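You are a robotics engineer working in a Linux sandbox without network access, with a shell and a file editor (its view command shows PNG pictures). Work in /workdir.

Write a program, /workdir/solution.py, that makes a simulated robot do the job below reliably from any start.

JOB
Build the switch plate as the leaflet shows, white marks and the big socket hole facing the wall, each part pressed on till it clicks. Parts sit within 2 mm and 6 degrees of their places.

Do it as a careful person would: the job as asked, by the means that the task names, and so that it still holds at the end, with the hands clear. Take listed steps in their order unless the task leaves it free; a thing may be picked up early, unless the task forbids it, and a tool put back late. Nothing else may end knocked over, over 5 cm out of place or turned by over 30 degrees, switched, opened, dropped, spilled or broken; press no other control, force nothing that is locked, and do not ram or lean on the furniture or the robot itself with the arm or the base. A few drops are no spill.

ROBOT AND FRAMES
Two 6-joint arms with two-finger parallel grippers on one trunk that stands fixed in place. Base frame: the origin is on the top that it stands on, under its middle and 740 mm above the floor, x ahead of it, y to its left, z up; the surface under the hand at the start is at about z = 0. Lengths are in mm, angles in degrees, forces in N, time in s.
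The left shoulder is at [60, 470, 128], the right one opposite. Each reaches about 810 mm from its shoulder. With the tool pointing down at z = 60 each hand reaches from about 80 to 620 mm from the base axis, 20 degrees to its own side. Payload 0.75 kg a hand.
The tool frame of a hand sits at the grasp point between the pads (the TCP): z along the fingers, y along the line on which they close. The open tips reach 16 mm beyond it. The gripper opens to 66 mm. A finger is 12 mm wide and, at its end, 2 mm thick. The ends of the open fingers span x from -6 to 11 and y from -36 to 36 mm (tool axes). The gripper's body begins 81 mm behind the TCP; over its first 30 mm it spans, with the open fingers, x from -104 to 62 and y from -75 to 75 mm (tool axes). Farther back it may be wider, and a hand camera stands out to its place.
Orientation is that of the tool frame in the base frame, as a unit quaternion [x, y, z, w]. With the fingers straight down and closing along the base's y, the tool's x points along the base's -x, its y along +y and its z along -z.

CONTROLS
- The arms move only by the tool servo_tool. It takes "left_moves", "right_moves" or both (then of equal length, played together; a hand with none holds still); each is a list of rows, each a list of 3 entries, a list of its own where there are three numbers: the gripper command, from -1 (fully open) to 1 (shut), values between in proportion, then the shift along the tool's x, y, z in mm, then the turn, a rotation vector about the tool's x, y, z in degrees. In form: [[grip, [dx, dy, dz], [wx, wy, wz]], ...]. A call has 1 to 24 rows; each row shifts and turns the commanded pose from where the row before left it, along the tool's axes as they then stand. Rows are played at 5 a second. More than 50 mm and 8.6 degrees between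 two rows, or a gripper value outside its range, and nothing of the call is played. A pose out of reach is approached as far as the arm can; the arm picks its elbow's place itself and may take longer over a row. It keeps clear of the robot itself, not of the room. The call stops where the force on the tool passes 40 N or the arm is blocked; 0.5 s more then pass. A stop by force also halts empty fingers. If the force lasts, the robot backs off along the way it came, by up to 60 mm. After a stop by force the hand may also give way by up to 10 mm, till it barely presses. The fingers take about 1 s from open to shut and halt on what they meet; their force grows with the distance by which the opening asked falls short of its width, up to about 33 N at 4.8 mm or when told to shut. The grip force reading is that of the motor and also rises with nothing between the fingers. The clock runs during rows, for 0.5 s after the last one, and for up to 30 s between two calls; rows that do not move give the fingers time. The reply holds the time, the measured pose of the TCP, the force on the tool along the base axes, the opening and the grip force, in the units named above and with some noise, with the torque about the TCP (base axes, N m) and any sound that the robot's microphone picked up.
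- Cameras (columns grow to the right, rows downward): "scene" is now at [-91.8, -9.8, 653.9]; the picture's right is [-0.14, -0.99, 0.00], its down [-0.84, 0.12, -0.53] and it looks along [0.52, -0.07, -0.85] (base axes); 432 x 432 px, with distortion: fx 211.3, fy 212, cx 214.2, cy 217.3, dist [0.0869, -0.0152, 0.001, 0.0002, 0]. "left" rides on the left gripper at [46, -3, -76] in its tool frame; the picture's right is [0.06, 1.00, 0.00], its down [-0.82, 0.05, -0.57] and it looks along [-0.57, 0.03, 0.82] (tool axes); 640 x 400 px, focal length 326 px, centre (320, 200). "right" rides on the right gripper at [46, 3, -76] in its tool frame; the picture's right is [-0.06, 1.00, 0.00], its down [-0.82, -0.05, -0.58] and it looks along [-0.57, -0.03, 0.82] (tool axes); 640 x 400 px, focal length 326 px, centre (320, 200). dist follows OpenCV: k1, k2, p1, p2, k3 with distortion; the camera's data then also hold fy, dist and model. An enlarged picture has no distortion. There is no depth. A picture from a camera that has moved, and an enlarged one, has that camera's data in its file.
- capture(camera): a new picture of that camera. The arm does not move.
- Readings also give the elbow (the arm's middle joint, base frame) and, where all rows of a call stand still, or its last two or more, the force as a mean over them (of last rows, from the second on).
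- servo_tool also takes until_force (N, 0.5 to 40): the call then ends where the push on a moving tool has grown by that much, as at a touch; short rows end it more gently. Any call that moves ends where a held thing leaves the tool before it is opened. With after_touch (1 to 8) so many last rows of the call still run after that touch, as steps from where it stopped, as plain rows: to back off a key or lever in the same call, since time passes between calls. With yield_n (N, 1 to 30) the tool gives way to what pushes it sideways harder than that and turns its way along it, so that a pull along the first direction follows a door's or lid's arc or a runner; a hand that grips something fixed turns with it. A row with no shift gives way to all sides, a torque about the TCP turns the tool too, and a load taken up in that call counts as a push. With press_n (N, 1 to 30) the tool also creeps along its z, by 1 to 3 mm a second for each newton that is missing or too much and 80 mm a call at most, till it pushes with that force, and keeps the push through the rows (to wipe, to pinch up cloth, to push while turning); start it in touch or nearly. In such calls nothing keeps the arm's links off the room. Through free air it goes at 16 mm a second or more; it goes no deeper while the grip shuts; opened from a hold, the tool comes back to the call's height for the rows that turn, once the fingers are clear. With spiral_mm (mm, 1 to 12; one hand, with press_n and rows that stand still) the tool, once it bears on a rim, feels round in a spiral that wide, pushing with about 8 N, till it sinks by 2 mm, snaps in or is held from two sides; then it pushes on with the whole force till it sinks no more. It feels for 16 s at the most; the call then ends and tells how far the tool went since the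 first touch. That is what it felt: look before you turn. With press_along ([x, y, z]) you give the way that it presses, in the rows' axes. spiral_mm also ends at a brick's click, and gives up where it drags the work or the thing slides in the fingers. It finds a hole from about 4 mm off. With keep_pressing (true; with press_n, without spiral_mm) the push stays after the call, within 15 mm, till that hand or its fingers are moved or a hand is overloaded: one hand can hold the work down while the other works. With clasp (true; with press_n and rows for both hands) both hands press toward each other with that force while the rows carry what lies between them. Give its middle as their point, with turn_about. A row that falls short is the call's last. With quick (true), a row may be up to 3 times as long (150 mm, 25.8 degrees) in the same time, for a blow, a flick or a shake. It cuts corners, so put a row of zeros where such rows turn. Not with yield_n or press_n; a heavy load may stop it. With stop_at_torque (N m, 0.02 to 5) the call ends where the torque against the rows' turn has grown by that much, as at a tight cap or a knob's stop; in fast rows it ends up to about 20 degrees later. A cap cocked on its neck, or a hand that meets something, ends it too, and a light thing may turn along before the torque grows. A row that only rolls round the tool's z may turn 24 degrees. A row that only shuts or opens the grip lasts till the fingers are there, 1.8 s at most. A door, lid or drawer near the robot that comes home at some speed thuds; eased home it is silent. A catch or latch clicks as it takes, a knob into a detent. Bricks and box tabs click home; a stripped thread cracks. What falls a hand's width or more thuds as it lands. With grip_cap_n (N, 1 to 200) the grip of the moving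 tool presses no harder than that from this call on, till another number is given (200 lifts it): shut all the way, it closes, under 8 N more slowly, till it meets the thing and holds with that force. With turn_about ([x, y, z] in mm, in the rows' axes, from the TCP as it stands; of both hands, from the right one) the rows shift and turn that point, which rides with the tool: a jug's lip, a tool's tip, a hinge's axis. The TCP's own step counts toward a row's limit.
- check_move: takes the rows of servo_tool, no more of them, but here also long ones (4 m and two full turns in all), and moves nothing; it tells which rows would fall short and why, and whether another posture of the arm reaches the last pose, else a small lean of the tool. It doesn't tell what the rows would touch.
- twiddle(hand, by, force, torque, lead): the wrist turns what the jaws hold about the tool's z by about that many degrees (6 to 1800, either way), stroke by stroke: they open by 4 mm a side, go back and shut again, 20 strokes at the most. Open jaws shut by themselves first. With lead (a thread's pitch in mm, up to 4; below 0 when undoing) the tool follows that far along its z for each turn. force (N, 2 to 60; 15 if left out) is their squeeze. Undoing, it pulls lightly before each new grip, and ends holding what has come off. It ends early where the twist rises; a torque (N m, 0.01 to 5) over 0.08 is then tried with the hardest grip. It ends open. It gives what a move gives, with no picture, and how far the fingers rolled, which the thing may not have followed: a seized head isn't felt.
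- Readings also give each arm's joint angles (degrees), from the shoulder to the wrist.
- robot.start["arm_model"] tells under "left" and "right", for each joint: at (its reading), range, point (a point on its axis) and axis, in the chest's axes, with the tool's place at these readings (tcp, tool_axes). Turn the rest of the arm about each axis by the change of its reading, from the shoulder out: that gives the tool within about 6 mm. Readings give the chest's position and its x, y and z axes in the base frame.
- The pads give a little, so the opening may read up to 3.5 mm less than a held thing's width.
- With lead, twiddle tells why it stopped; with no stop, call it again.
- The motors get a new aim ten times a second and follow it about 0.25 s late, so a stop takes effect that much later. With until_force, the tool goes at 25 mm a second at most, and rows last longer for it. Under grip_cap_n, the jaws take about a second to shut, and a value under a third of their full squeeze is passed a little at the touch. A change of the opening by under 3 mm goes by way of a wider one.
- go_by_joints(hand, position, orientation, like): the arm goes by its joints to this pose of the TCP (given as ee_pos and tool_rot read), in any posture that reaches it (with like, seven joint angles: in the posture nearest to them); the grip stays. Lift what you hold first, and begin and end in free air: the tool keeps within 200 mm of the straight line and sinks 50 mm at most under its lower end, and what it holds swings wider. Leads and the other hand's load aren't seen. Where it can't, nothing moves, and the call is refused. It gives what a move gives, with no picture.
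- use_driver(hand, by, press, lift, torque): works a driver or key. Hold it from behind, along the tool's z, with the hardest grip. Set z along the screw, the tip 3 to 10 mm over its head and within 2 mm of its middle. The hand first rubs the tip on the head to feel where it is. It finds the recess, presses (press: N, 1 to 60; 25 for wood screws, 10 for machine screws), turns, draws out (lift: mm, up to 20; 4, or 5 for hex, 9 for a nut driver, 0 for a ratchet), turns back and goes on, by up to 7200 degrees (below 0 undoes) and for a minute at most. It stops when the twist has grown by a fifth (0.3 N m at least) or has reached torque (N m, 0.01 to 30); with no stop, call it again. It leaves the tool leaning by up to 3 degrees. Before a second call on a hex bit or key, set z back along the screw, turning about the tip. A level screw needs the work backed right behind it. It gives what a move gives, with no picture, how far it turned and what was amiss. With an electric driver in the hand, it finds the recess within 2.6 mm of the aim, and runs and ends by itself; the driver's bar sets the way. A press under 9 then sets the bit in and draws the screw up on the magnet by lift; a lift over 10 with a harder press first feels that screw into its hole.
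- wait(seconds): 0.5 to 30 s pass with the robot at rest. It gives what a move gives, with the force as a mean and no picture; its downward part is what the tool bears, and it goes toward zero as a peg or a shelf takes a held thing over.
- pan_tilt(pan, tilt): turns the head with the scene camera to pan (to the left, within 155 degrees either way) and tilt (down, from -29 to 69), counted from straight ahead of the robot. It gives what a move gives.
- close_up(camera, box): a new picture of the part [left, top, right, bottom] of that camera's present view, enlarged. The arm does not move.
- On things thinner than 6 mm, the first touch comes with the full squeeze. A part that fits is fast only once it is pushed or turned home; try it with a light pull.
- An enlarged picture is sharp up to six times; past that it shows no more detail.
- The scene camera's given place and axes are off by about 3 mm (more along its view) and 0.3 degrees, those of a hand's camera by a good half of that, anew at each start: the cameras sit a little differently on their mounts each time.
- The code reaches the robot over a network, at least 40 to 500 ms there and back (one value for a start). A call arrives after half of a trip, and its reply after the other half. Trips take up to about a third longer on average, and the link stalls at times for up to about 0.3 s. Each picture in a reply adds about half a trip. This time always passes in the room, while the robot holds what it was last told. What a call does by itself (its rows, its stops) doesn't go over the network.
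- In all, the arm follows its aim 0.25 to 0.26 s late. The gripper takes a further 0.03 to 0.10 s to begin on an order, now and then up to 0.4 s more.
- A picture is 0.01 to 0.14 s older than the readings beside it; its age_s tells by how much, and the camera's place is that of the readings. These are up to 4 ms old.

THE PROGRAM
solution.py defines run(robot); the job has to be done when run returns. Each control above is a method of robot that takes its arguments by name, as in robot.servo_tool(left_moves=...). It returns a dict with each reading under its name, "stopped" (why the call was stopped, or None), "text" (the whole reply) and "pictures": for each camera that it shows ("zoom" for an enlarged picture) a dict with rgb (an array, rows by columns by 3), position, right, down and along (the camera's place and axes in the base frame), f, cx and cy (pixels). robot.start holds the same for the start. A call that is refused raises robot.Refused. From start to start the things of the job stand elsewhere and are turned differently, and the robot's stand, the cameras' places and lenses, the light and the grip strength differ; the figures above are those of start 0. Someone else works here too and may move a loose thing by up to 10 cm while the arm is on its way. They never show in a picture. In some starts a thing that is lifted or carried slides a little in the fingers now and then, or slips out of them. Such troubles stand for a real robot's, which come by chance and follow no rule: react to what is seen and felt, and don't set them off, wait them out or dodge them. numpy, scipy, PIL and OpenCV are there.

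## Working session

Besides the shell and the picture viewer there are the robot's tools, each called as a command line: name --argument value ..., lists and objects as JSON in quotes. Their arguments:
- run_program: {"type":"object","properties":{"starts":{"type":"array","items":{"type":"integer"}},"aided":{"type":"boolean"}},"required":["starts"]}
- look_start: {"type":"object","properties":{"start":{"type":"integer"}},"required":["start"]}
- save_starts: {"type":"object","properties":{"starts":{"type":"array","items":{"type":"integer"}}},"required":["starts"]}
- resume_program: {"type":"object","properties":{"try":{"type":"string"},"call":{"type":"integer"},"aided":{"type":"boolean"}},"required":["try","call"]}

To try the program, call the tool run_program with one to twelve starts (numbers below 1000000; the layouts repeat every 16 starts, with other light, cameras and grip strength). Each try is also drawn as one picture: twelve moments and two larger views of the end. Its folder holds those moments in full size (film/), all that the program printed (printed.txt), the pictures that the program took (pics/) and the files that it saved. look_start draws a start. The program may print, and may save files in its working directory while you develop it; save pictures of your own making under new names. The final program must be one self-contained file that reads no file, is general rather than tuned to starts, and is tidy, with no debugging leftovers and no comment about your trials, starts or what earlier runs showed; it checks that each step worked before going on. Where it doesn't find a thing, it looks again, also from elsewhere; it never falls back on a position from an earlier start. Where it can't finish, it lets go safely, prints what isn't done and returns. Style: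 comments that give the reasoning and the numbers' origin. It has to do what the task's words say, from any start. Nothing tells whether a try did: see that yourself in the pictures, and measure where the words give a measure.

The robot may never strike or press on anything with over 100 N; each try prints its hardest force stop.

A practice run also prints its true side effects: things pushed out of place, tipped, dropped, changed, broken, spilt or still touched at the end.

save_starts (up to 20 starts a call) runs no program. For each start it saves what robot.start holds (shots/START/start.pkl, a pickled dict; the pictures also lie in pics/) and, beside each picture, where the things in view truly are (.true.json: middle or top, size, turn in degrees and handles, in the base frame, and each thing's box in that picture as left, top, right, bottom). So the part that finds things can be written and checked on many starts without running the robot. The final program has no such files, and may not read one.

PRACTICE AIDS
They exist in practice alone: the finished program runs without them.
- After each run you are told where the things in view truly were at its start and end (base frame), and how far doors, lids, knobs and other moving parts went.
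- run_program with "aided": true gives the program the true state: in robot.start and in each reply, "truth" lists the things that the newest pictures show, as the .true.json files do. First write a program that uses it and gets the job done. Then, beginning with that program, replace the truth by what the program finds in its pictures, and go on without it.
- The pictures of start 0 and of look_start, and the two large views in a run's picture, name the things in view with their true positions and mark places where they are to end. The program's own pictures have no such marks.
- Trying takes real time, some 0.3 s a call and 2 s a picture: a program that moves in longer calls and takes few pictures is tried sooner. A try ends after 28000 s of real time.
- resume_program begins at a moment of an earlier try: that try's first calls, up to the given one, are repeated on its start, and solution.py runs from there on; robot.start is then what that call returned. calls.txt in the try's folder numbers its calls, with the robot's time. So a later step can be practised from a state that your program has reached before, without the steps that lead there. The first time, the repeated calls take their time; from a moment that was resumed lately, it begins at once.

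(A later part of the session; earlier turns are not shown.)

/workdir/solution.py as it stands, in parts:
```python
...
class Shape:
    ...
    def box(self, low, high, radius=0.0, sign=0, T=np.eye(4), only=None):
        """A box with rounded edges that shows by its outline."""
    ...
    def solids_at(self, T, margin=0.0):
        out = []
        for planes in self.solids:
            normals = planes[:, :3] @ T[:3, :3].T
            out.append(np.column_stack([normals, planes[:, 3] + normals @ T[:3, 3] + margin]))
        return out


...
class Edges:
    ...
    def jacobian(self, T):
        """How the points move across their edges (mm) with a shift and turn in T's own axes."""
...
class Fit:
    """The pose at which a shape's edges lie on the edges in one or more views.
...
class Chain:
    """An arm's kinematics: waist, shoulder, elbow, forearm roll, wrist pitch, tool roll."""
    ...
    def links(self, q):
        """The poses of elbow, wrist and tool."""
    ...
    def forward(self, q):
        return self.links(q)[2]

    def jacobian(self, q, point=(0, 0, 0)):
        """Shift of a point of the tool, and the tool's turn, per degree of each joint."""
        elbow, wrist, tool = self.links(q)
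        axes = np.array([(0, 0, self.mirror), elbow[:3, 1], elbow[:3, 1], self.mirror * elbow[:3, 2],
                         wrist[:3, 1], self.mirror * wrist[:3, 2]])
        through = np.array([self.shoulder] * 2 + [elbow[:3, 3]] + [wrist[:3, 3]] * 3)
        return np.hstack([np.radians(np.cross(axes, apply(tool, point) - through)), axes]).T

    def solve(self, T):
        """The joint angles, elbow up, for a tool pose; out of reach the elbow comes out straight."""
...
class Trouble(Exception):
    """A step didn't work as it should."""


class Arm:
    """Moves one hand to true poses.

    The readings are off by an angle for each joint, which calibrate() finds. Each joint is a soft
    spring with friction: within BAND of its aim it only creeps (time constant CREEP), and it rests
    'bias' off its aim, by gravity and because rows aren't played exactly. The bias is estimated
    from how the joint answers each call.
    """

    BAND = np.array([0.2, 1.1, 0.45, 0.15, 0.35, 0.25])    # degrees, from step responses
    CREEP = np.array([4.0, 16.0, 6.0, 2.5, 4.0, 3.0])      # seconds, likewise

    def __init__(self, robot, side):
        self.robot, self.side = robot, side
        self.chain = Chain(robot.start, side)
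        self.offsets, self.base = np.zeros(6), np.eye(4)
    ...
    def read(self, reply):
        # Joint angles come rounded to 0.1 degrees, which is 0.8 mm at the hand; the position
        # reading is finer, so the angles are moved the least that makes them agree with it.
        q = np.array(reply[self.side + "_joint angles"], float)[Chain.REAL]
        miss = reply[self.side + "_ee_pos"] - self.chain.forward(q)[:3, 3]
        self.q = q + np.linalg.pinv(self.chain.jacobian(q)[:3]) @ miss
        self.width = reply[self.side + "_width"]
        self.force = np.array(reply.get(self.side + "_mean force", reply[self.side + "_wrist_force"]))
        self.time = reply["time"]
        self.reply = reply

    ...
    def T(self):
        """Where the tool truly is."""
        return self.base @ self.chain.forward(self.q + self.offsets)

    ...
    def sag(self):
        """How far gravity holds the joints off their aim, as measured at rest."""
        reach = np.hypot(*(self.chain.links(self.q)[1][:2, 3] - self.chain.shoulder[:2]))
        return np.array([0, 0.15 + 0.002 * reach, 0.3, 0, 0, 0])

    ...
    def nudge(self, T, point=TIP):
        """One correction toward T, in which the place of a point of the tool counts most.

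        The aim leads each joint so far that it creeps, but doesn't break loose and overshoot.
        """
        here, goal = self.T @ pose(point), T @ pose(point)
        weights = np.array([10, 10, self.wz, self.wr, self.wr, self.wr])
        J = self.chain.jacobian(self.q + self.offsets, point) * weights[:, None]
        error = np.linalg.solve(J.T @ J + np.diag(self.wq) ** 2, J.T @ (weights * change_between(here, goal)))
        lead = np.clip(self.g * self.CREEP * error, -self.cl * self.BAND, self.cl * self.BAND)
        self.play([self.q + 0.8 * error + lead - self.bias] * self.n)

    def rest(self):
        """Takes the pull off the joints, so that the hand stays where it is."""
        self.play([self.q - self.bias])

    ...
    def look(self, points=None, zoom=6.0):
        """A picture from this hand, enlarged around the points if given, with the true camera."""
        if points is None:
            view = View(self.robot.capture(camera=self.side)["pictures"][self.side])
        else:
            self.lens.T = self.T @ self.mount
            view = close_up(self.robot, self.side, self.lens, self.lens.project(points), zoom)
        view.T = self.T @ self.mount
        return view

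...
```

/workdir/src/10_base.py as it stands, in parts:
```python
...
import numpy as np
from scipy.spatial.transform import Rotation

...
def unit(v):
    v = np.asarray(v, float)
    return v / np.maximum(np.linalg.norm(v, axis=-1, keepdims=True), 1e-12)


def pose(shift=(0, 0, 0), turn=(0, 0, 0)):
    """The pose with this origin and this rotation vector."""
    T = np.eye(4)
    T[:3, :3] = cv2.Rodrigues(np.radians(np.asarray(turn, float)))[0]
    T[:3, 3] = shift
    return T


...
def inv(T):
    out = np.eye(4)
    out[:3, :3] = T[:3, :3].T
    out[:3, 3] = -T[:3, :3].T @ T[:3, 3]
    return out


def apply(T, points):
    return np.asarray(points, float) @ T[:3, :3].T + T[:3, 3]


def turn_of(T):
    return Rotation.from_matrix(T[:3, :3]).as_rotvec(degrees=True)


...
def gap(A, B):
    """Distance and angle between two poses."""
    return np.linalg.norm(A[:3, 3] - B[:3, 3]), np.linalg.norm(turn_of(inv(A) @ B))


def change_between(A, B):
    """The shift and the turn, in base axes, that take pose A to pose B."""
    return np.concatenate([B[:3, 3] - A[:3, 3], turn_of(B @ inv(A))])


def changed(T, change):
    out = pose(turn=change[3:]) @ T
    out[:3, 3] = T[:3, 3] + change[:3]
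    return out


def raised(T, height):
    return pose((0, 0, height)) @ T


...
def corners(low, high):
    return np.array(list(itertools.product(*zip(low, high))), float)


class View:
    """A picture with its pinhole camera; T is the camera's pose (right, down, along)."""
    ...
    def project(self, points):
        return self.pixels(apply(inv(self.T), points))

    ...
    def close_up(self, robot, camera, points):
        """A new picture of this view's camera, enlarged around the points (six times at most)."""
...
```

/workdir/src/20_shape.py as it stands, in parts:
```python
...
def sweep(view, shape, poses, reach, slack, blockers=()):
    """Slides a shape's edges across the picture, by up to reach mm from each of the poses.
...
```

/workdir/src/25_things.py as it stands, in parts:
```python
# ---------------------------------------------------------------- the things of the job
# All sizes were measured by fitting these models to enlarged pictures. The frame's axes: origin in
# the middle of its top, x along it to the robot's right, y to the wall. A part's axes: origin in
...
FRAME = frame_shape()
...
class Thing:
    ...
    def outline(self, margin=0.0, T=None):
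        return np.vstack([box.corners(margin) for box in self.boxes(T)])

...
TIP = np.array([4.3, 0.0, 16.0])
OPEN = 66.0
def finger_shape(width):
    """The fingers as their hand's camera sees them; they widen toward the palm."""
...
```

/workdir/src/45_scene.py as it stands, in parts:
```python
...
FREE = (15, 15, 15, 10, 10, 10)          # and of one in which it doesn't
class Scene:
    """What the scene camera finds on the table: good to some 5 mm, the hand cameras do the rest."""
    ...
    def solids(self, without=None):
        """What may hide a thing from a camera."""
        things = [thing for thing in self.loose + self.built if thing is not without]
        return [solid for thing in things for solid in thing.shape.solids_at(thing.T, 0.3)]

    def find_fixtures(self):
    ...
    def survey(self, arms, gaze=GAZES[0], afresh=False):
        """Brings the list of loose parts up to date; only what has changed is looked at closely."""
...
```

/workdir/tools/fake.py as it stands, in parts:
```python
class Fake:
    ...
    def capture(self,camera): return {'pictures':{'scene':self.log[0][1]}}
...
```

View /workdir/out/a.png

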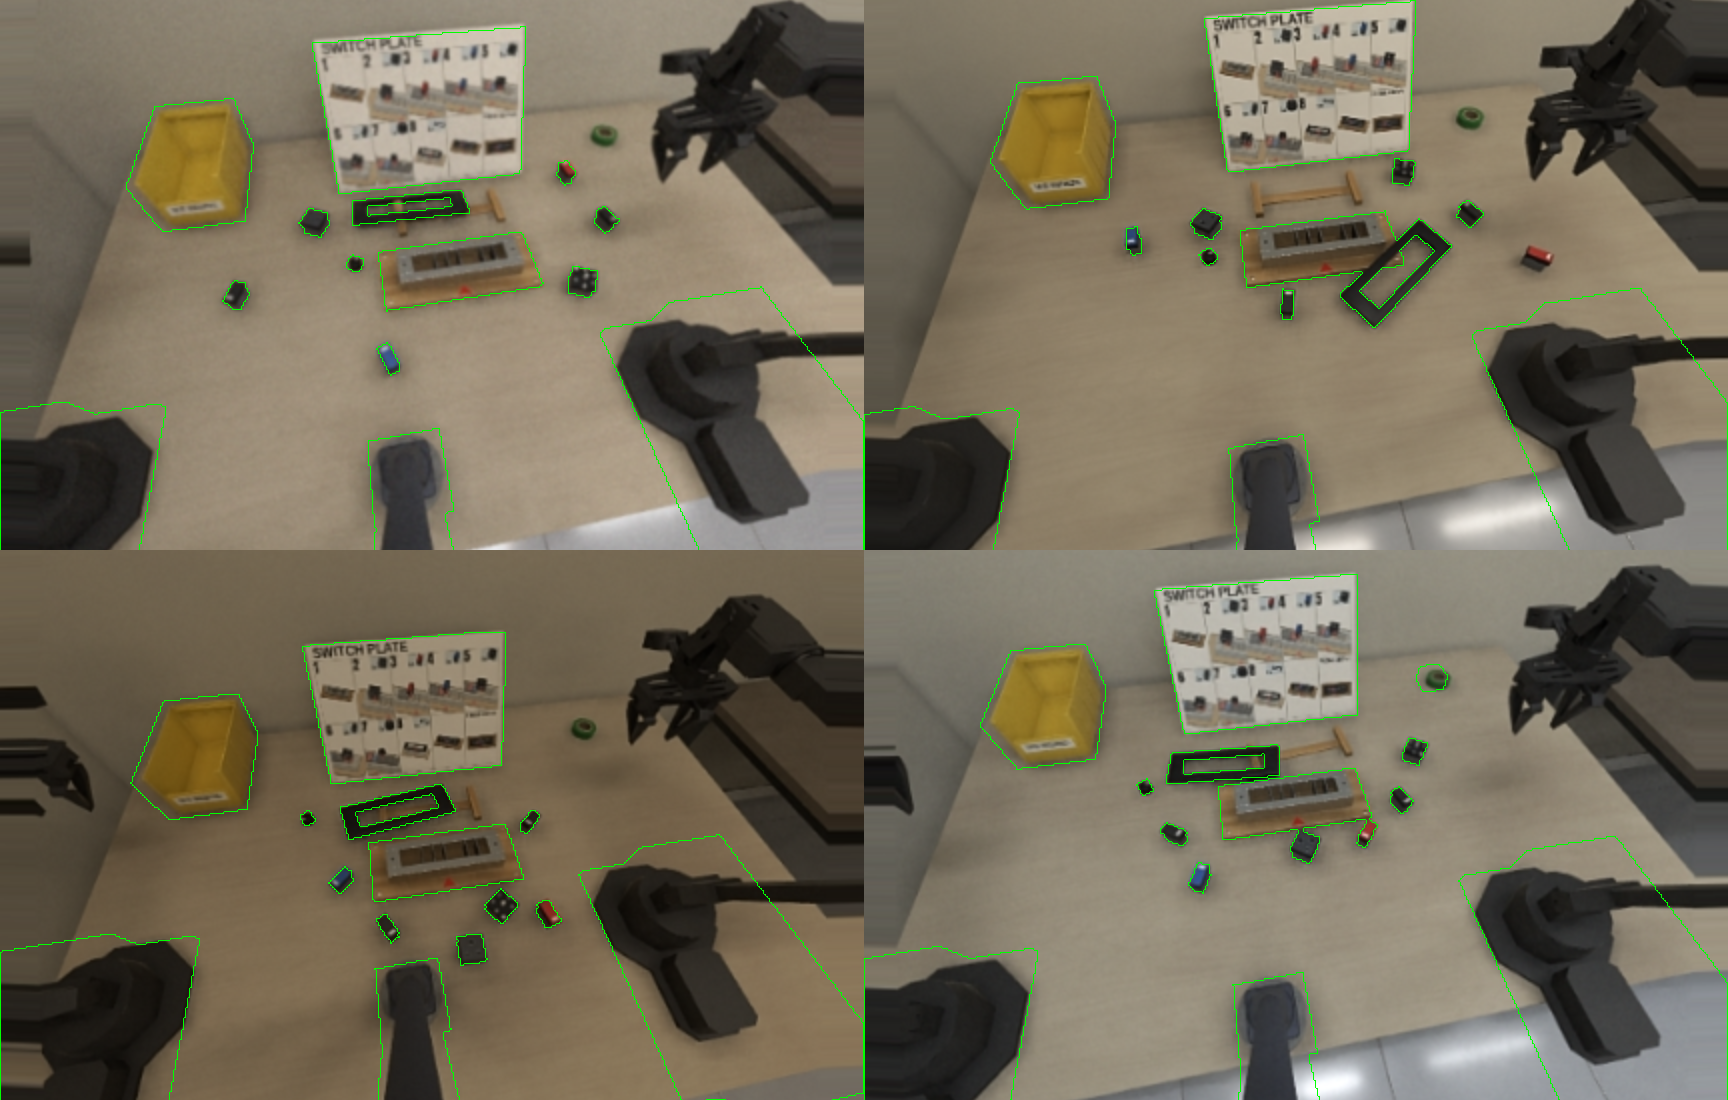

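```bash
cd /workdir
cp /tmp/a.py tools/t_scene.py
cat > src/35_arm.py <<'E'

# The hand behind its fingers, in the tool's axes: the rail with the camera, the bracket on the other
# side, and the motor. The outer measures are the robot's data; the rest was seen in the scene picture.
HAND_BULK = [((-45, -75, -135), (62, 75, -81)), ((30, -22, -100), (62, 22, -68)),
             ((-108, -34, -155), (-30, 34, -81)), ((-36, -36, -230), (36, 36, -111))]
HAND_POINTS = np.vstack([list(itertools.product(*np.linspace(*ends, 4).T)) for ends in HAND_BULK])


class Trouble(Exception):
    """A step didn't work as it should."""


class Arm:
    """Moves one hand to true poses.

    The readings are off by an angle for each joint, which calibrate() finds. Each joint is a soft
    spring with friction: within BAND of its aim it only creeps (time constant CREEP), and it rests
    'bias' off its aim, by gravity and because rows aren't played exactly. The bias is estimated
    from how the joint answers each call.
    """

    BAND = np.array([0.2, 1.1, 0.45, 0.15, 0.35, 0.25])    # degrees, from step responses
    CREEP = np.array([4.0, 16.0, 6.0, 2.5, 4.0, 3.0])      # seconds, likewise

    def __init__(self, robot, side):
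        self.robot, self.side = robot, side
        self.chain = Chain(robot.start, side)
        self.offsets, self.base, self.calibrated = np.zeros(6), np.eye(4), False
        self.opening = OPEN   # what the fingers are told
        self.load = self.held = None   # the thing in the fingers, and its pose in the tool's axes
        self.clicks = 0
        self.read(robot.start)
        picture = robot.start["pictures"].get(side) or robot.capture(camera=side)["pictures"][side]
        self.camera = View(picture)
        self.mount = inv(self.chain.forward(self.q)) @ self.camera.T
        self.lose_aim()

    def read(self, reply):
        # Joint angles come rounded to 0.1 degrees, which is 0.8 mm at the hand; the position
        # reading is finer, so the angles are moved the least that makes them agree with it.
        q = np.array(reply[self.side + "_joint angles"], float)[Chain.REAL]
        miss = reply[self.side + "_ee_pos"] - self.chain.forward(q)[:3, 3]
        self.q = q + np.linalg.pinv(self.chain.jacobian(q)[:3]) @ miss
        self.width = reply[self.side + "_width"]
        self.force = np.array(reply.get(self.side + "_mean force", reply[self.side + "_wrist_force"]))
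        self.time, self.stopped = reply["time"], reply["stopped"]
        self.clicks += "click" in reply["text"]
        self.reply = reply

    def tool(self, q):
        return self.base @ self.chain.forward(q + self.offsets)

    @property
    def T(self):
        """Where the tool truly is."""
        return self.tool(self.q)

    def joints_for(self, T):
        return self.chain.solve(inv(self.base) @ T) - self.offsets

    def allows(self, q):
        """Whether a posture keeps off the joints' limits and off a straight elbow or wrist."""
        low, high = self.chain.range.T
        return bool(np.all((q > low + 6) & (q < high - 6)) and q[4] > 12
                    and min(q[2], q[2] + self.offsets[2]) > self.chain.crook + 14)

    def boxes(self, margin=0.0):
        elbow, _, tool = (self.base @ T for T in self.chain.links(self.q + self.offsets))
        upper = elbow @ pose(turn=(0, self.chain.crook - self.q[2] - self.offsets[2], 0))
        parts = [(ends, tool) for ends in HAND_BULK + [((-25, -60, -81), (25, 60, 16))]]
        parts += [(((-35, -35, -35), (35, 35, self.chain.fore)), elbow),
                  (((-35, -45, -self.chain.upper), (35, 45, 35)), upper)]
        return [Box(np.subtract(low, margin), np.add(high, margin), T) for (low, high), T in parts]

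    def clearance(self, q, boxes, width, load=()):
        """The least gap between the boxes or the table and this arm, with points of its load."""
        elbow, _, tool = (self.base @ T for T in self.chain.links(q + self.offsets))
        forearm = [(0, 0, z) for z in np.linspace(0, self.chain.fore, 8)]
        groups = [(apply(tool, np.vstack([finger_points(width), *load])), 0),
                  (apply(tool, HAND_POINTS), 10), (apply(elbow, forearm), 50)]
        points = np.vstack([points for points, _ in groups])
        padding = np.concatenate([np.full(len(points), pad) for points, pad in groups])
        return np.min([points[:, 2]] + [box.distance(points) for box in boxes] - padding)

    # ---- moving

    def sag(self):
        """How far gravity holds the joints off their aim, as measured at rest."""
        reach = np.hypot(*(self.chain.links(self.q)[1][:2, 3] - self.chain.shoulder[:2]))
        return np.array([0, 0.15 + 0.002 * reach, 0.3, 0, 0, 0])

    def lose_aim(self):
        """After a stop the robot's aim, where the next row starts, is only known to be near."""
        self.aim, self.bias, self.doubt = self.chain.forward(self.q), self.sag(), np.full(6, 0.5 ** 2)

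    def anchor(self):
        """Makes the aim exactly known, by a move to where the hand already is. For free air only."""
        aim = self.chain.forward(self.q - self.sag())
        try:
            self.read(self.robot.go_by_joints(
                hand=self.side, position=aim[:3, 3].tolist(),
                orientation=Rotation.from_matrix(aim[:3, :3]).as_quat().tolist(),
                like=np.insert(self.q, 2, 0).tolist()))
        except self.robot.Refused as e:
            trace("anchor refused", e)
            return
        self.aim, self.bias, self.doubt = aim, self.sag(), np.full(6, 0.1 ** 2)

    def play(self, aims, free=True, **options):
        """Sends the joints' aims as rows; in free air it learns the bias from the answer."""
        rows, grip = [], float(np.clip(1 - 2 * self.opening / OPEN, -1, 1))
        for aim in map(self.chain.forward, aims):
            distance, angle = gap(self.aim, aim)
            for left in range(int(max(distance / 45, angle / 8)) + 1, 0, -1):
                step = inv(self.aim) @ aim
                shift, turn = np.round(step[:3, 3] / left, 3), np.round(turn_of(step) / left, 3)
                rows.append([grip, shift.tolist(), turn.tolist()])
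                self.aim = self.aim @ pose(shift, turn)
        before, since = self.q, self.time
        for first in range(0, len(rows), 24):
            self.read(self.robot.servo_tool(**{self.side + "_moves": rows[first:first + 24]}, **options))
            if self.stopped:
                self.lose_aim()
                raise Trouble(f"the {self.side} arm was stopped: {self.stopped}")
        self.doubt += len(aims) * np.square([0.015, 0.02, 0.03, 0.03, 0.04, 0.03])
        if free:
            self.learn(aims[-1], before, min(self.time - since, 0.2 * len(rows) + 1.2))

    def learn(self, aim, before, seconds):
        """A Kalman step on the bias, from how far the joints went against how far they should."""
        share = 1 - np.exp(-seconds / self.CREEP)
        pull = aim + self.bias - before
        held = np.clip(pull, -self.BAND, self.BAND)
        surprise = self.q - before - (pull - held) - share * held
        slid = (pull != held) | (np.abs(surprise) > share * self.BAND + 0.15)
        slope = np.where(slid, 1, share)
        noise = np.where(slid, 0.8 * self.BAND, [0.02, 0.025, 0.04, 0.04, 0.04, 0.04]) ** 2
        gain = self.doubt * slope / (self.doubt * slope ** 2 + noise)
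        self.bias += gain * surprise
        self.doubt *= 1 - gain * slope

    def follow(self, path, free=True):
        """Passes through the postures, one a row, leading each joint by its friction."""
        path = np.array([self.q, *path])
        lead = np.clip(3 * np.diff(path, axis=0), -0.7 * self.BAND, 0.7 * self.BAND)
        self.play(path[1:] + lead - self.bias, free)

    def line(self, T, step=20.0, free=True):
        """A straight move that slows down toward its end."""
        change = change_between(self.T, T)
        distance, angle = gap(self.T, T)
        count = int(max(distance / step, angle / 5)) + 2
        self.follow([self.joints_for(changed(self.T, change * np.sin(np.pi / 2 * k / count)))
                     for k in range(1, count + 1)], free)

    def nudge(self, T, point=TIP, free=True):
        """One correction toward T, in which the place of a point of the tool counts most.

        The aim leads each joint so far that it creeps, but doesn't break loose and overshoot.
        """
        weights = np.array([10, 10, 4, 1.5, 1.5, 1.5])
        J = self.chain.jacobian(self.q + self.offsets, point) * weights[:, None]
        wanted = weights * change_between(self.T @ pose(point), T @ pose(point))
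        error = np.linalg.solve(J.T @ J + np.diag([3, 3, 6, 3, 3, 1]) ** 2, J.T @ wanted)
        lead = np.clip(0.25 * self.CREEP * error, -0.6 * self.BAND, 0.6 * self.BAND)
        self.play([self.q + 0.8 * error + lead - self.bias] * 4, free)

    def settle(self, T, within=1.0, tries=6, point=TIP):
        for _ in range(tries):
            if max(gap(self.T @ pose(point), T @ pose(point))) < within:
                break
            self.nudge(T, point)

    def set_fingers(self, opening, free=False):
        """Opens or shuts the fingers while the joints are left without pull, so the hand stays."""
        self.opening = opening
        self.play([self.q - self.bias] * 3, free)

    # ---- looking

    def look(self, points=None):
        """A picture from this hand, enlarged around the points if given, with the true camera."""
        self.camera.T = self.T @ self.mount
        if points is not None:
            return self.camera.close_up(self.robot, self.side, points)
        view = View(self.robot.capture(camera=self.side)["pictures"][self.side])
        view.T = self.camera.T
        return view

    def fingers(self, margin=1.0):
        return finger_shape(self.width).solids_at(self.T, margin)

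    def fit_mount(self, views):
        """Finds where the camera sits from where it sees the fingers."""
        for view in views:
            view.T = self.mount
        fit = Fit(views, finger_shape(self.width), np.eye(4), (2, 2, 2, 0.2, 0.2, 0.2), (4, 3, 2, 1, 0.5))
        trace("mount", show(fit.T), fit.share)
        if fit.share > 0.4:
            self.mount = inv(fit.T) @ self.mount

    def fit_offsets(self, sightings, frame):
        """Finds the joints' offsets from sightings of the frame: (posture, its pose in the camera).

        The shoulder may also shift, because the frame's place is only the scene camera's word.
        """
        def misfits(x):
            errors = [change_between(frame, pose(x[6:]) @ self.chain.forward(q + x[:6]) @ self.mount @ seen)
                      for q, seen in sightings]
            return np.concatenate([np.ravel(errors / np.repeat([0.7, 0.25], 3)), x[:6] / 3, x[6:] / (6, 6, 2)])

        result = least_squares(misfits, np.zeros(9), loss="soft_l1", f_scale=2)
        trace("offsets", result.x, result.fun[:-9].reshape(-1, 6).std(axis=0) * np.repeat([0.7, 0.25], 3))
        self.offsets, self.base = result.x[:6], pose(result.x[6:])

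E
cat >> src/25_things.py <<'E'

def finger_points(width):
    return np.array([(x, side * (width / 2 + y), TIP[2] - back)
                     for back in (0, 8, 16, 30, 50, 70) for side in (-1, 1)
                     for x in (-0.6 - 0.3 * back, TIP[0], 9.3 + 0.2 * back)
                     for y in (0, 2 + 0.44 * back)])

E
sed -i 's/^from scipy.spatial.transform import Rotation/from scipy.optimize import least_squares\nfrom scipy.spatial.transform import Rotation/' src/10_base.py
cat > src/12_debug.py <<'E'
DEBUG = None
import pickle, time
_log = []; _rob = [None]
np.set_printoptions(precision=2, suppress=True, linewidth=200)
def show(T): return np.concatenate([T[:3, 3], turn_of(T)]).round(2)
def trace(*a):
    with open("trace.txt", "a") as f: print(f"[{_rob[0].n if _rob[0] else 0}]", *[round(x, 2) if isinstance(x, float) else x for x in a], file=f)
def keep(tag, view, *items, blockers=()):
    v = object.__new__(View); d = dict(view.__dict__); d.pop("log"); d["rgb"] = cv2.imencode(".png", d["rgb"])[1]
    with open("views.pkl", "ab") as f: pickle.dump((tag, _rob[0].n if _rob[0] else 0, d, items, list(blockers)), f)
class Spy:
    def __init__(s, r): s.r = r; s.n = 0; s.start = r.start; s.Refused = r.Refused; _rob[0] = s; s.truth = None
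    def __getattr__(s, k):
        def call(**a):
            s.n += 1
            out = getattr(s.r, k)(**a)
            s.truth = out.get("truth") or s.truth
            known = ("left_", "right_", "time", "chest", "head")
            extra = [l for l in out.get("text", "").splitlines() if l.strip() and not l.startswith(known)]
            if k not in ("capture", "close_up") and (extra or out.get("stopped")): trace("  >>", k, out.get("stopped"), extra)
            return out
        return call
E
rm src/05_debug.py
cat > src/50_moves.py <<'E'

# ---------------------------------------------------------------- getting about

def leaning(at, yaw, tilt):
    """A pose whose z points down, but for a tilt toward the direction yaw."""
    return pose(at, (0, 0, yaw)) @ pose(turn=(0, 180 - tilt, 0))


# A hand's camera sees past its fingers along this line, 19 degrees off the tool's z.
SIGHT = pose((46, 0, -76), (0, -19, 0))
ROOM = 20.0   # clearance on the way: the hand trails its aim and rests up to a centimetre off it


class Mover:
    """Takes the hands from place to place around everything that the scene holds."""

    def __init__(self, robot):
        self.robot, self.scene = robot, Scene(robot)
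        self.left, self.right = self.arms = Arm(robot, "left"), Arm(robot, "right")

    def obstacles(self, arm, without=None):
        other = self.left if arm is self.right else self.right
        return self.scene.boxes(without) + other.boxes(15)

    @staticmethod
    def parking(arm):
        """Ahead of its own shoulder a hand hides nothing from the scene camera."""
        return arm.joints_for(leaning(arm.chain.shoulder + (240, 0, 122), 0, 0))

    def park(self, *arms):
        for arm in arms or self.arms:
            if np.abs(arm.q - self.parking(arm)).max() > 6:
                self.travel(arm, arm.tool(self.parking(arm)))

    def travel(self, arm, T):
        """Goes by the joints, which passes no singular posture; over or around what's in the way."""
        goal, boxes = arm.joints_for(T), self.obstacles(arm)
        load = [arm.load.outline(T=arm.held)] if arm.load else []

        def room(path):
            return min(arm.clearance(q, boxes, arm.width, load) for q in path)

        def above(q, height):
            """The posture that much higher, drawn toward the shoulder if it has to be."""
            high = raised(arm.tool(q), height)
            inward = unit((arm.chain.shoulder - high[:3, 3]) * (1, 1, 0))
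            postures = (arm.joints_for(pose(inward * k) @ high) for k in range(0, 200, 20))
            return next(filter(arm.allows, postures), q)

        needed = min(ROOM, room([arm.q, goal]) - 2)
        ways = [[]] + [[above(arm.q, height), *middle, above(goal, height)]
                       for middle in ([], [self.parking(arm)]) for height in (30, 70, 140)]
        for way in ways:
            path = self.steps(arm, [arm.q, *way, goal])
            if room(path) >= needed:
                arm.follow(path)
                arm.anchor()
                return
        raise Trouble(f"the {arm.side} arm has no clear way")

    @staticmethod
    def steps(arm, postures):
        """Postures for the rows, at up to 180 mm/s and 35 degrees/s, easing in and out."""
        lengths = [0.0]
        for a, b in zip(postures, postures[1:]):
            tools = [arm.tool(q) for q in np.linspace(a, b, 9)]
            rows = 8 * max(max(np.divide(gap(*pair), (36, 7))) for pair in zip(tools, tools[1:]))
            lengths.append(lengths[-1] + rows + 1e-6)
        count = int(lengths[-1]) + 4
        speed = np.minimum(np.minimum(np.arange(count), np.arange(count)[::-1]) + 0.5, 3)
        along = np.cumsum(speed) / speed.sum() * lengths[-1]
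        return np.column_stack([np.interp(along, lengths, joint) for joint in np.transpose(postures)])

    def lookouts(self, arm, target, distances, room):
        """Tool poses that the arm can take, with the target in its camera's free sight."""
        boxes = self.obstacles(arm)
        for distance, lean, yaw, spin in itertools.product(
                distances, (19, 35, 50), range(-180, 180, 20), (0, -30, 30)):
            T = leaning(target, yaw, lean) @ pose((0, 0, -distance), (0, 0, spin)) @ inv(SIGHT)
            q = arm.joints_for(T)
            if arm.allows(q) and abs(q[3]) < 70 and arm.clearance(q, boxes, OPEN) > room:
                yield T

    def calibrate(self, arm):
        """Looks at the frame from five unlike postures, to learn how the arm's readings are off."""
        frame = self.scene.frame
        poses = []
        for distance in (260, 320, 390, 470):
            if len(poses) < 25:
                poses += self.lookouts(arm, frame[:3, 3], [distance], 50)
        postures = np.array([arm.joints_for(T) for T in poses]).reshape(-1, 6) * (2, 1, 1, 1, 1, 0.25)
        appeal = -np.linalg.norm(postures - postures.mean(axis=0), axis=1)
        sightings, views, visited = [], [], []
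        for _ in range(min(9, len(poses))):
            visited.append(appeal.argmax())
            appeal = np.linalg.norm(postures[:, None] - postures[visited], axis=2).min(axis=1)
            self.travel(arm, poses[visited[-1]])
            views.append(arm.look())
            blockers = arm.fingers(3) + (self.scene.solids() if sightings else [])
            away = unit(frame[:3, 3] - views[-1].T[:3, 3])
            guesses = [pose(away * far) @ frame @ pose(turn=(0, 0, yaw))
                       for far in (-20, -10, 0, 10, 20) for yaw in range(-9, 10, 3)]
            for _, T, swing in sweep(views[-1], FRAME, guesses, 75, 2.5, blockers)[:1]:
                T = Fit(views[-1:], FRAME, swing @ T, FREE, (5, 3, 2), blockers).T
                arm.read(self.robot.wait(seconds=0.5))
                view = arm.look(Box((-116, -62, -33), (116, 36, 0), T).corners(5))
                fit = Fit([view], FRAME, T, FREE, (3, 2, 1, 0.6), blockers)
                keep("cal", view, ("frame", fit.T), blockers=blockers); trace("cal", arm.side, arm.q, fit.share, show(inv(frame) @ fit.T))
                if fit.share > 0.6:
                    sightings.append((arm.q, inv(view.T) @ fit.T))
                    arm.fit_offsets(sightings, frame)
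            if len(sightings) == 5:
                break
        if len(sightings) < 3:
            raise Trouble(f"the {arm.side} hand's camera doesn't find the frame")
        arm.fit_mount(views)
        arm.fit_offsets(sightings, frame)
        arm.calibrated = True

E
cat > /tmp/exp.py <<'E'
def run(robot):
    robot=Spy(robot); t0=time.process_time()
    m=Mover(robot); m.park(); sc=m.scene
    sc.find_fixtures(); sc.survey(m.arms); trace([t.name for t in sc.loose],len(sc.strange),time.process_time()-t0)
    for a in m.arms:
        m.calibrate(a); m.park(); trace('cpu',time.process_time()-t0,a.time)
    n=robot.n; sc.survey(m.arms); trace([t.name for t in sc.loose],len(sc.strange),robot.n-n)
    for k,yaw in enumerate((0,90)):
        m.travel(m.right,leaning((250,-250,120),yaw,0)); v=sc.view.close_up(robot,'scene',m.right.boxes()[0].corners(110))
        im=cv2.resize((255*(v.rgb[...,::-1]/255.)**.5).astype(np.uint8),None,fx=2,fy=2)
        for b in m.right.boxes(): cv2.polylines(im,[cv2.convexHull((2*v.project(b.corners())).astype(np.int32))],True,(0,255,0))
        cv2.imwrite(f'hand{k}.png',im)
    trace(m.right.reply['text'])
E
cat src/[0-9]*.py /tmp/exp.py > solution.py
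```

```text
(no output)
```

run_program --starts '[13]' --aided true

```text
start 13: the program ran to its end; ended at 117 s after 80 calls; force stops 0; side effects: none; picture: runs/014_start13/film.png
truly, at the start (base frame, mm): socket module middle [272.0, -102.0, 18.0], turned -35.0 degrees; red switch module middle [279.0, -224.0, 19.0], turned 48.0 degrees; blue switch module middle [242.0, 94.0, 19.0], turned -113.0 degrees; fan regulator module middle [471.0, -391.0, 23.0], turned 54.0 degrees; black switch module middle [343.0, 139.0, 19.0], turned 146.0 degrees; black switch module middle [345.0, -315.0, 19.0], turned 107.0 degrees; fan knob middle [482.0, 203.0, 8.0], turned -153.0 degrees; cover plate middle [512.0, 33.0, 15.0], turned 81.0 degrees; cover rest middle [532.0, -139.0, 8.0], turned -84.0 degrees; switch plate leaflet middle [731.0, -94.0, 133.0], turned -91.0 degrees
truly, at the end (base frame, mm): socket module middle [272.0, -102.0, 18.0], turned -35.0 degrees; red switch module middle [279.0, -224.0, 19.0], turned 48.0 degrees; blue switch module middle [242.0, 94.0, 19.0], turned -113.0 degrees; black switch module middle [343.0, 139.0, 19.0], turned 146.0 degrees; black switch module middle [345.0, -315.0, 19.0], turned 107.0 degrees; fan knob middle [482.0, 203.0, 8.0], turned -153.0 degrees; cover plate middle [512.0, 33.0, 15.0], turned 81.0 degrees; cover rest middle [532.0, -139.0, 8.0], turned -84.0 degrees
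```

```bash
cd /workdir && cat runs/014_start13/trace.txt | cut -c1-220 | awk '!/>>/ || c++<4'; python3 -c "
import cv2,numpy as np
cv2.imwrite('out/a.png',np.hstack([cv2.imread(f'runs/014_start13/hand{k}.png') for k in (0,1)]))"
```

```text
[1]   >> servo_tool None ["left joints allow a turn about the tool's z of: [170.0, -170.0]"]
[3]   >> servo_tool None ["right joints allow a turn about the tool's z of: [170.0, -170.0]"]
[17] ['cover', 'socket', 'regulator', 'blue switch', 'black switch', 'black switch', 'red switch', 'knob'] 1 5.11
[18]   >> servo_tool None ["left joints allow a turn about the tool's z of: [120.0, -220.0]"]
[22] cal left [ 59.22  32.33  51.92  -2.49  76.05 -47.8 ] 0.99 [14.5   7.3   8.46  2.29 -2.08  0.84]
[22] offsets [-0.81 -0.1   0.36  1.38  2.62 -1.66  1.67 -0.31  0.19] [0. 0. 0. 0. 0. 0.]
[23]   >> servo_tool None ["left joints allow a turn about the tool's z of: [280.0, -60.0]"]
[27] cal left [ 80.59  39.77  47.12 -32.    74.85 109.9 ] 0.9 [-3.69  4.09  1.25 -0.29  0.37  0.14]
[27] offsets [-0.59  0.63 -0.15  1.17  1.98 -1.33 -1.07  3.43  2.31] [0.75 1.32 0.57 0.11 0.21 0.12]
[32] cal left [66.44 15.66 87.18 -9.09 41.2  57.  ] 0.93 [ 0.02  1.27  1.47  0.02 -0.15 -0.01]
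[32] offsets [-0.42  0.31  0.37  1.06  1.91 -1.1   0.29  2.24  1.81] [0.84 1.06 0.82 0.06 0.17 0.13]
[37] cal left [ 41.36  40.26  47.13  32.19  82.25 -33.2 ] 0.97 [ 0.91  0.42 -1.46  0.38  0.12  0.47]
[37] offsets [-0.33  0.45  0.    1.18  2.21 -1.14  1.56  3.44  1.77] [0.89 1.16 0.66 0.08 0.2  0.12]
[42] cal left [ 46.75  23.34  76.03  23.28  52.44 -88.2 ] 0.96 [ 0.37 -1.85 -0.28  0.38 -0.07  0.21]
[42] offsets [-0.22  0.67 -0.19  1.21  2.22 -1.04  2.82  4.81  2.8 ] [0.95 1.08 0.61 0.08 0.21 0.13]
[42] mount [-3.52 -0.03  0.67  0.04  0.07 -0.06] 0.81
[42] offsets [-0.26  0.04  0.19  1.27  2.64 -1.03  5.32  0.06  0.28] [0.52 0.27 0.27 0.11 0.18 0.05]
[44] cpu 6.63 58.7
[49] cal right [49.13 19.54 66.39 -0.08 94.76  9.3 ] 0.99 [17.54  6.4   1.   -1.05 -3.67 -2.75]
[49] offsets [ 0.67 -1.46  2.64  1.61 -4.52 -2.02 -3.6  -5.56 -0.56] [0. 0. 0. 0. 0. 0.]
[54] cal right [ 31.22  -8.14 115.95  23.52  48.35 -86.4 ] 1.0 [ 1.72 -6.05 -4.6  -0.76  0.13  0.  ]
[54] offsets [ -0.69   0.48  -0.48   1.8   -3.32  -3.3  -15.24  -4.97  -1.68] [1.39 0.62 0.29 0.07 0.04 0.09]
[59] cal right [ 62.09  -9.74 119.37 -23.01  44.06  82.9 ] 0.98 [ 0.19  2.59  2.32  0.31  0.08 -0.21]
[59] offsets [ -0.51   0.27   0.18   1.95  -3.79  -3.23 -13.88  -5.19  -0.25] [1.27 0.99 0.7  0.04 0.19 0.02]
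[65] cal right [  22.18   36.51   53.31   31.29  100.71 -139.1 ] 0.99 [ 2.88 -1.12 -0.75 -0.27  0.17  0.  ]
[65] offsets [ -0.38  -0.14   0.82   1.96  -4.1   -3.14 -11.62  -4.09   0.14] [1.18 1.3  0.45 0.06 0.15 0.11]
[71] cal right [ 74.87  33.04  60.91 -35.6   95.49 143.9 ] 0.99 [-0.51  1.62  0.69 -0.1   0.13  0.32]
[71] offsets [ -0.42   0.05   0.52   2.    -3.96  -3.12 -12.54  -4.63  -0.09] [1.06 1.23 0.38 0.07 0.14 0.1 ]
[71] mount [-2.39  1.74 -2.82 -0.03 -0.06  0.04] 0.95
[71] offsets [ -0.66  -0.07   0.25   1.84  -3.56  -3.33 -14.63  -2.53   0.95] [0.15 0.54 0.16 0.05 0.14 0.05]
[73] cpu 8.38 107.8
[74] ['cover', 'socket', 'regulator', 'blue switch', 'black switch', 'black switch', 'red switch', 'knob'] 1 1
[80] time: 116.7
left_ee_pos: [302.4, 475.1, 255.7]
left_tool_rot: [-0.006, 0.999, 0.011, 0.033]
left_wrist_force: [-0.4, -0.7, 0.0]
left_moment: [0.0, -0.02, 0.03]
left_width: 65.9
left_finger_force: 0.0
left_joint angles: [-0.1, -24.3, 0.0, 108.8, -1.4, 91.8, 0.5]
left_elbow: [-9.1, 469.9, 426.1]
right_ee_pos: [259.3, -258.2, 121.3]
right_tool_rot: [-0.694, 0.72, -0.018, -0.027]
right_wrist_force: [-0.6, 0.1, -1.0]
right_moment: [0.03, -0.13, 0.01]
right_width: 65.9
right_finger_force: 0.0
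right_joint angles: [48.0, -6.7, 0.0, 118.7, -1.9, 71.3, -39.3]
right_elbow: [76.0, -452.0, 433.2]
chest position: [0.0, -0.1, 128.0]
chest axes: [[1.0, 0.0, 0.0], [0.0, 1.0, 0.0], [0.0, 0.0, 1.0]]
head pan, tilt: [-10.0, 55.0]
```

View /workdir/out/a.png

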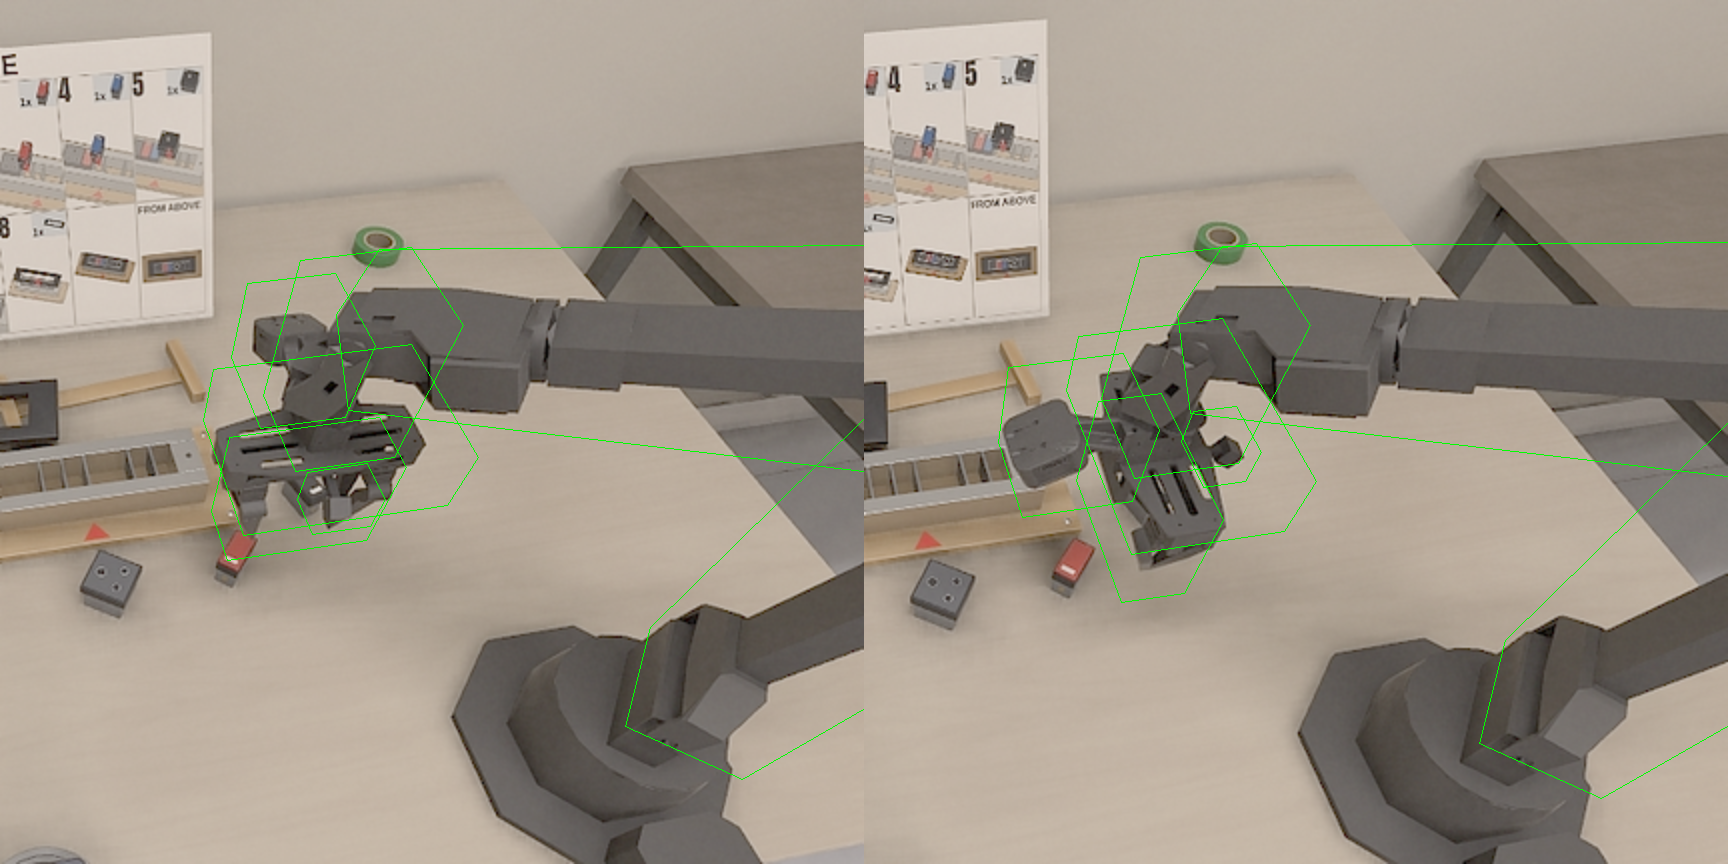

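```bash
cd /workdir && sed -i 's/known = ("left_", "right_", "time", "chest", "head")/known = ("left_", "right_", "time", "chest", "head", "left joints", "right joints")/' src/12_debug.py; grep '>>' runs/014_start13/trace.txt | grep -v "\[\"[a-z]* joints allow[^\"]*\"\]$" | cut -c1-250
```

```text
(no output)
```

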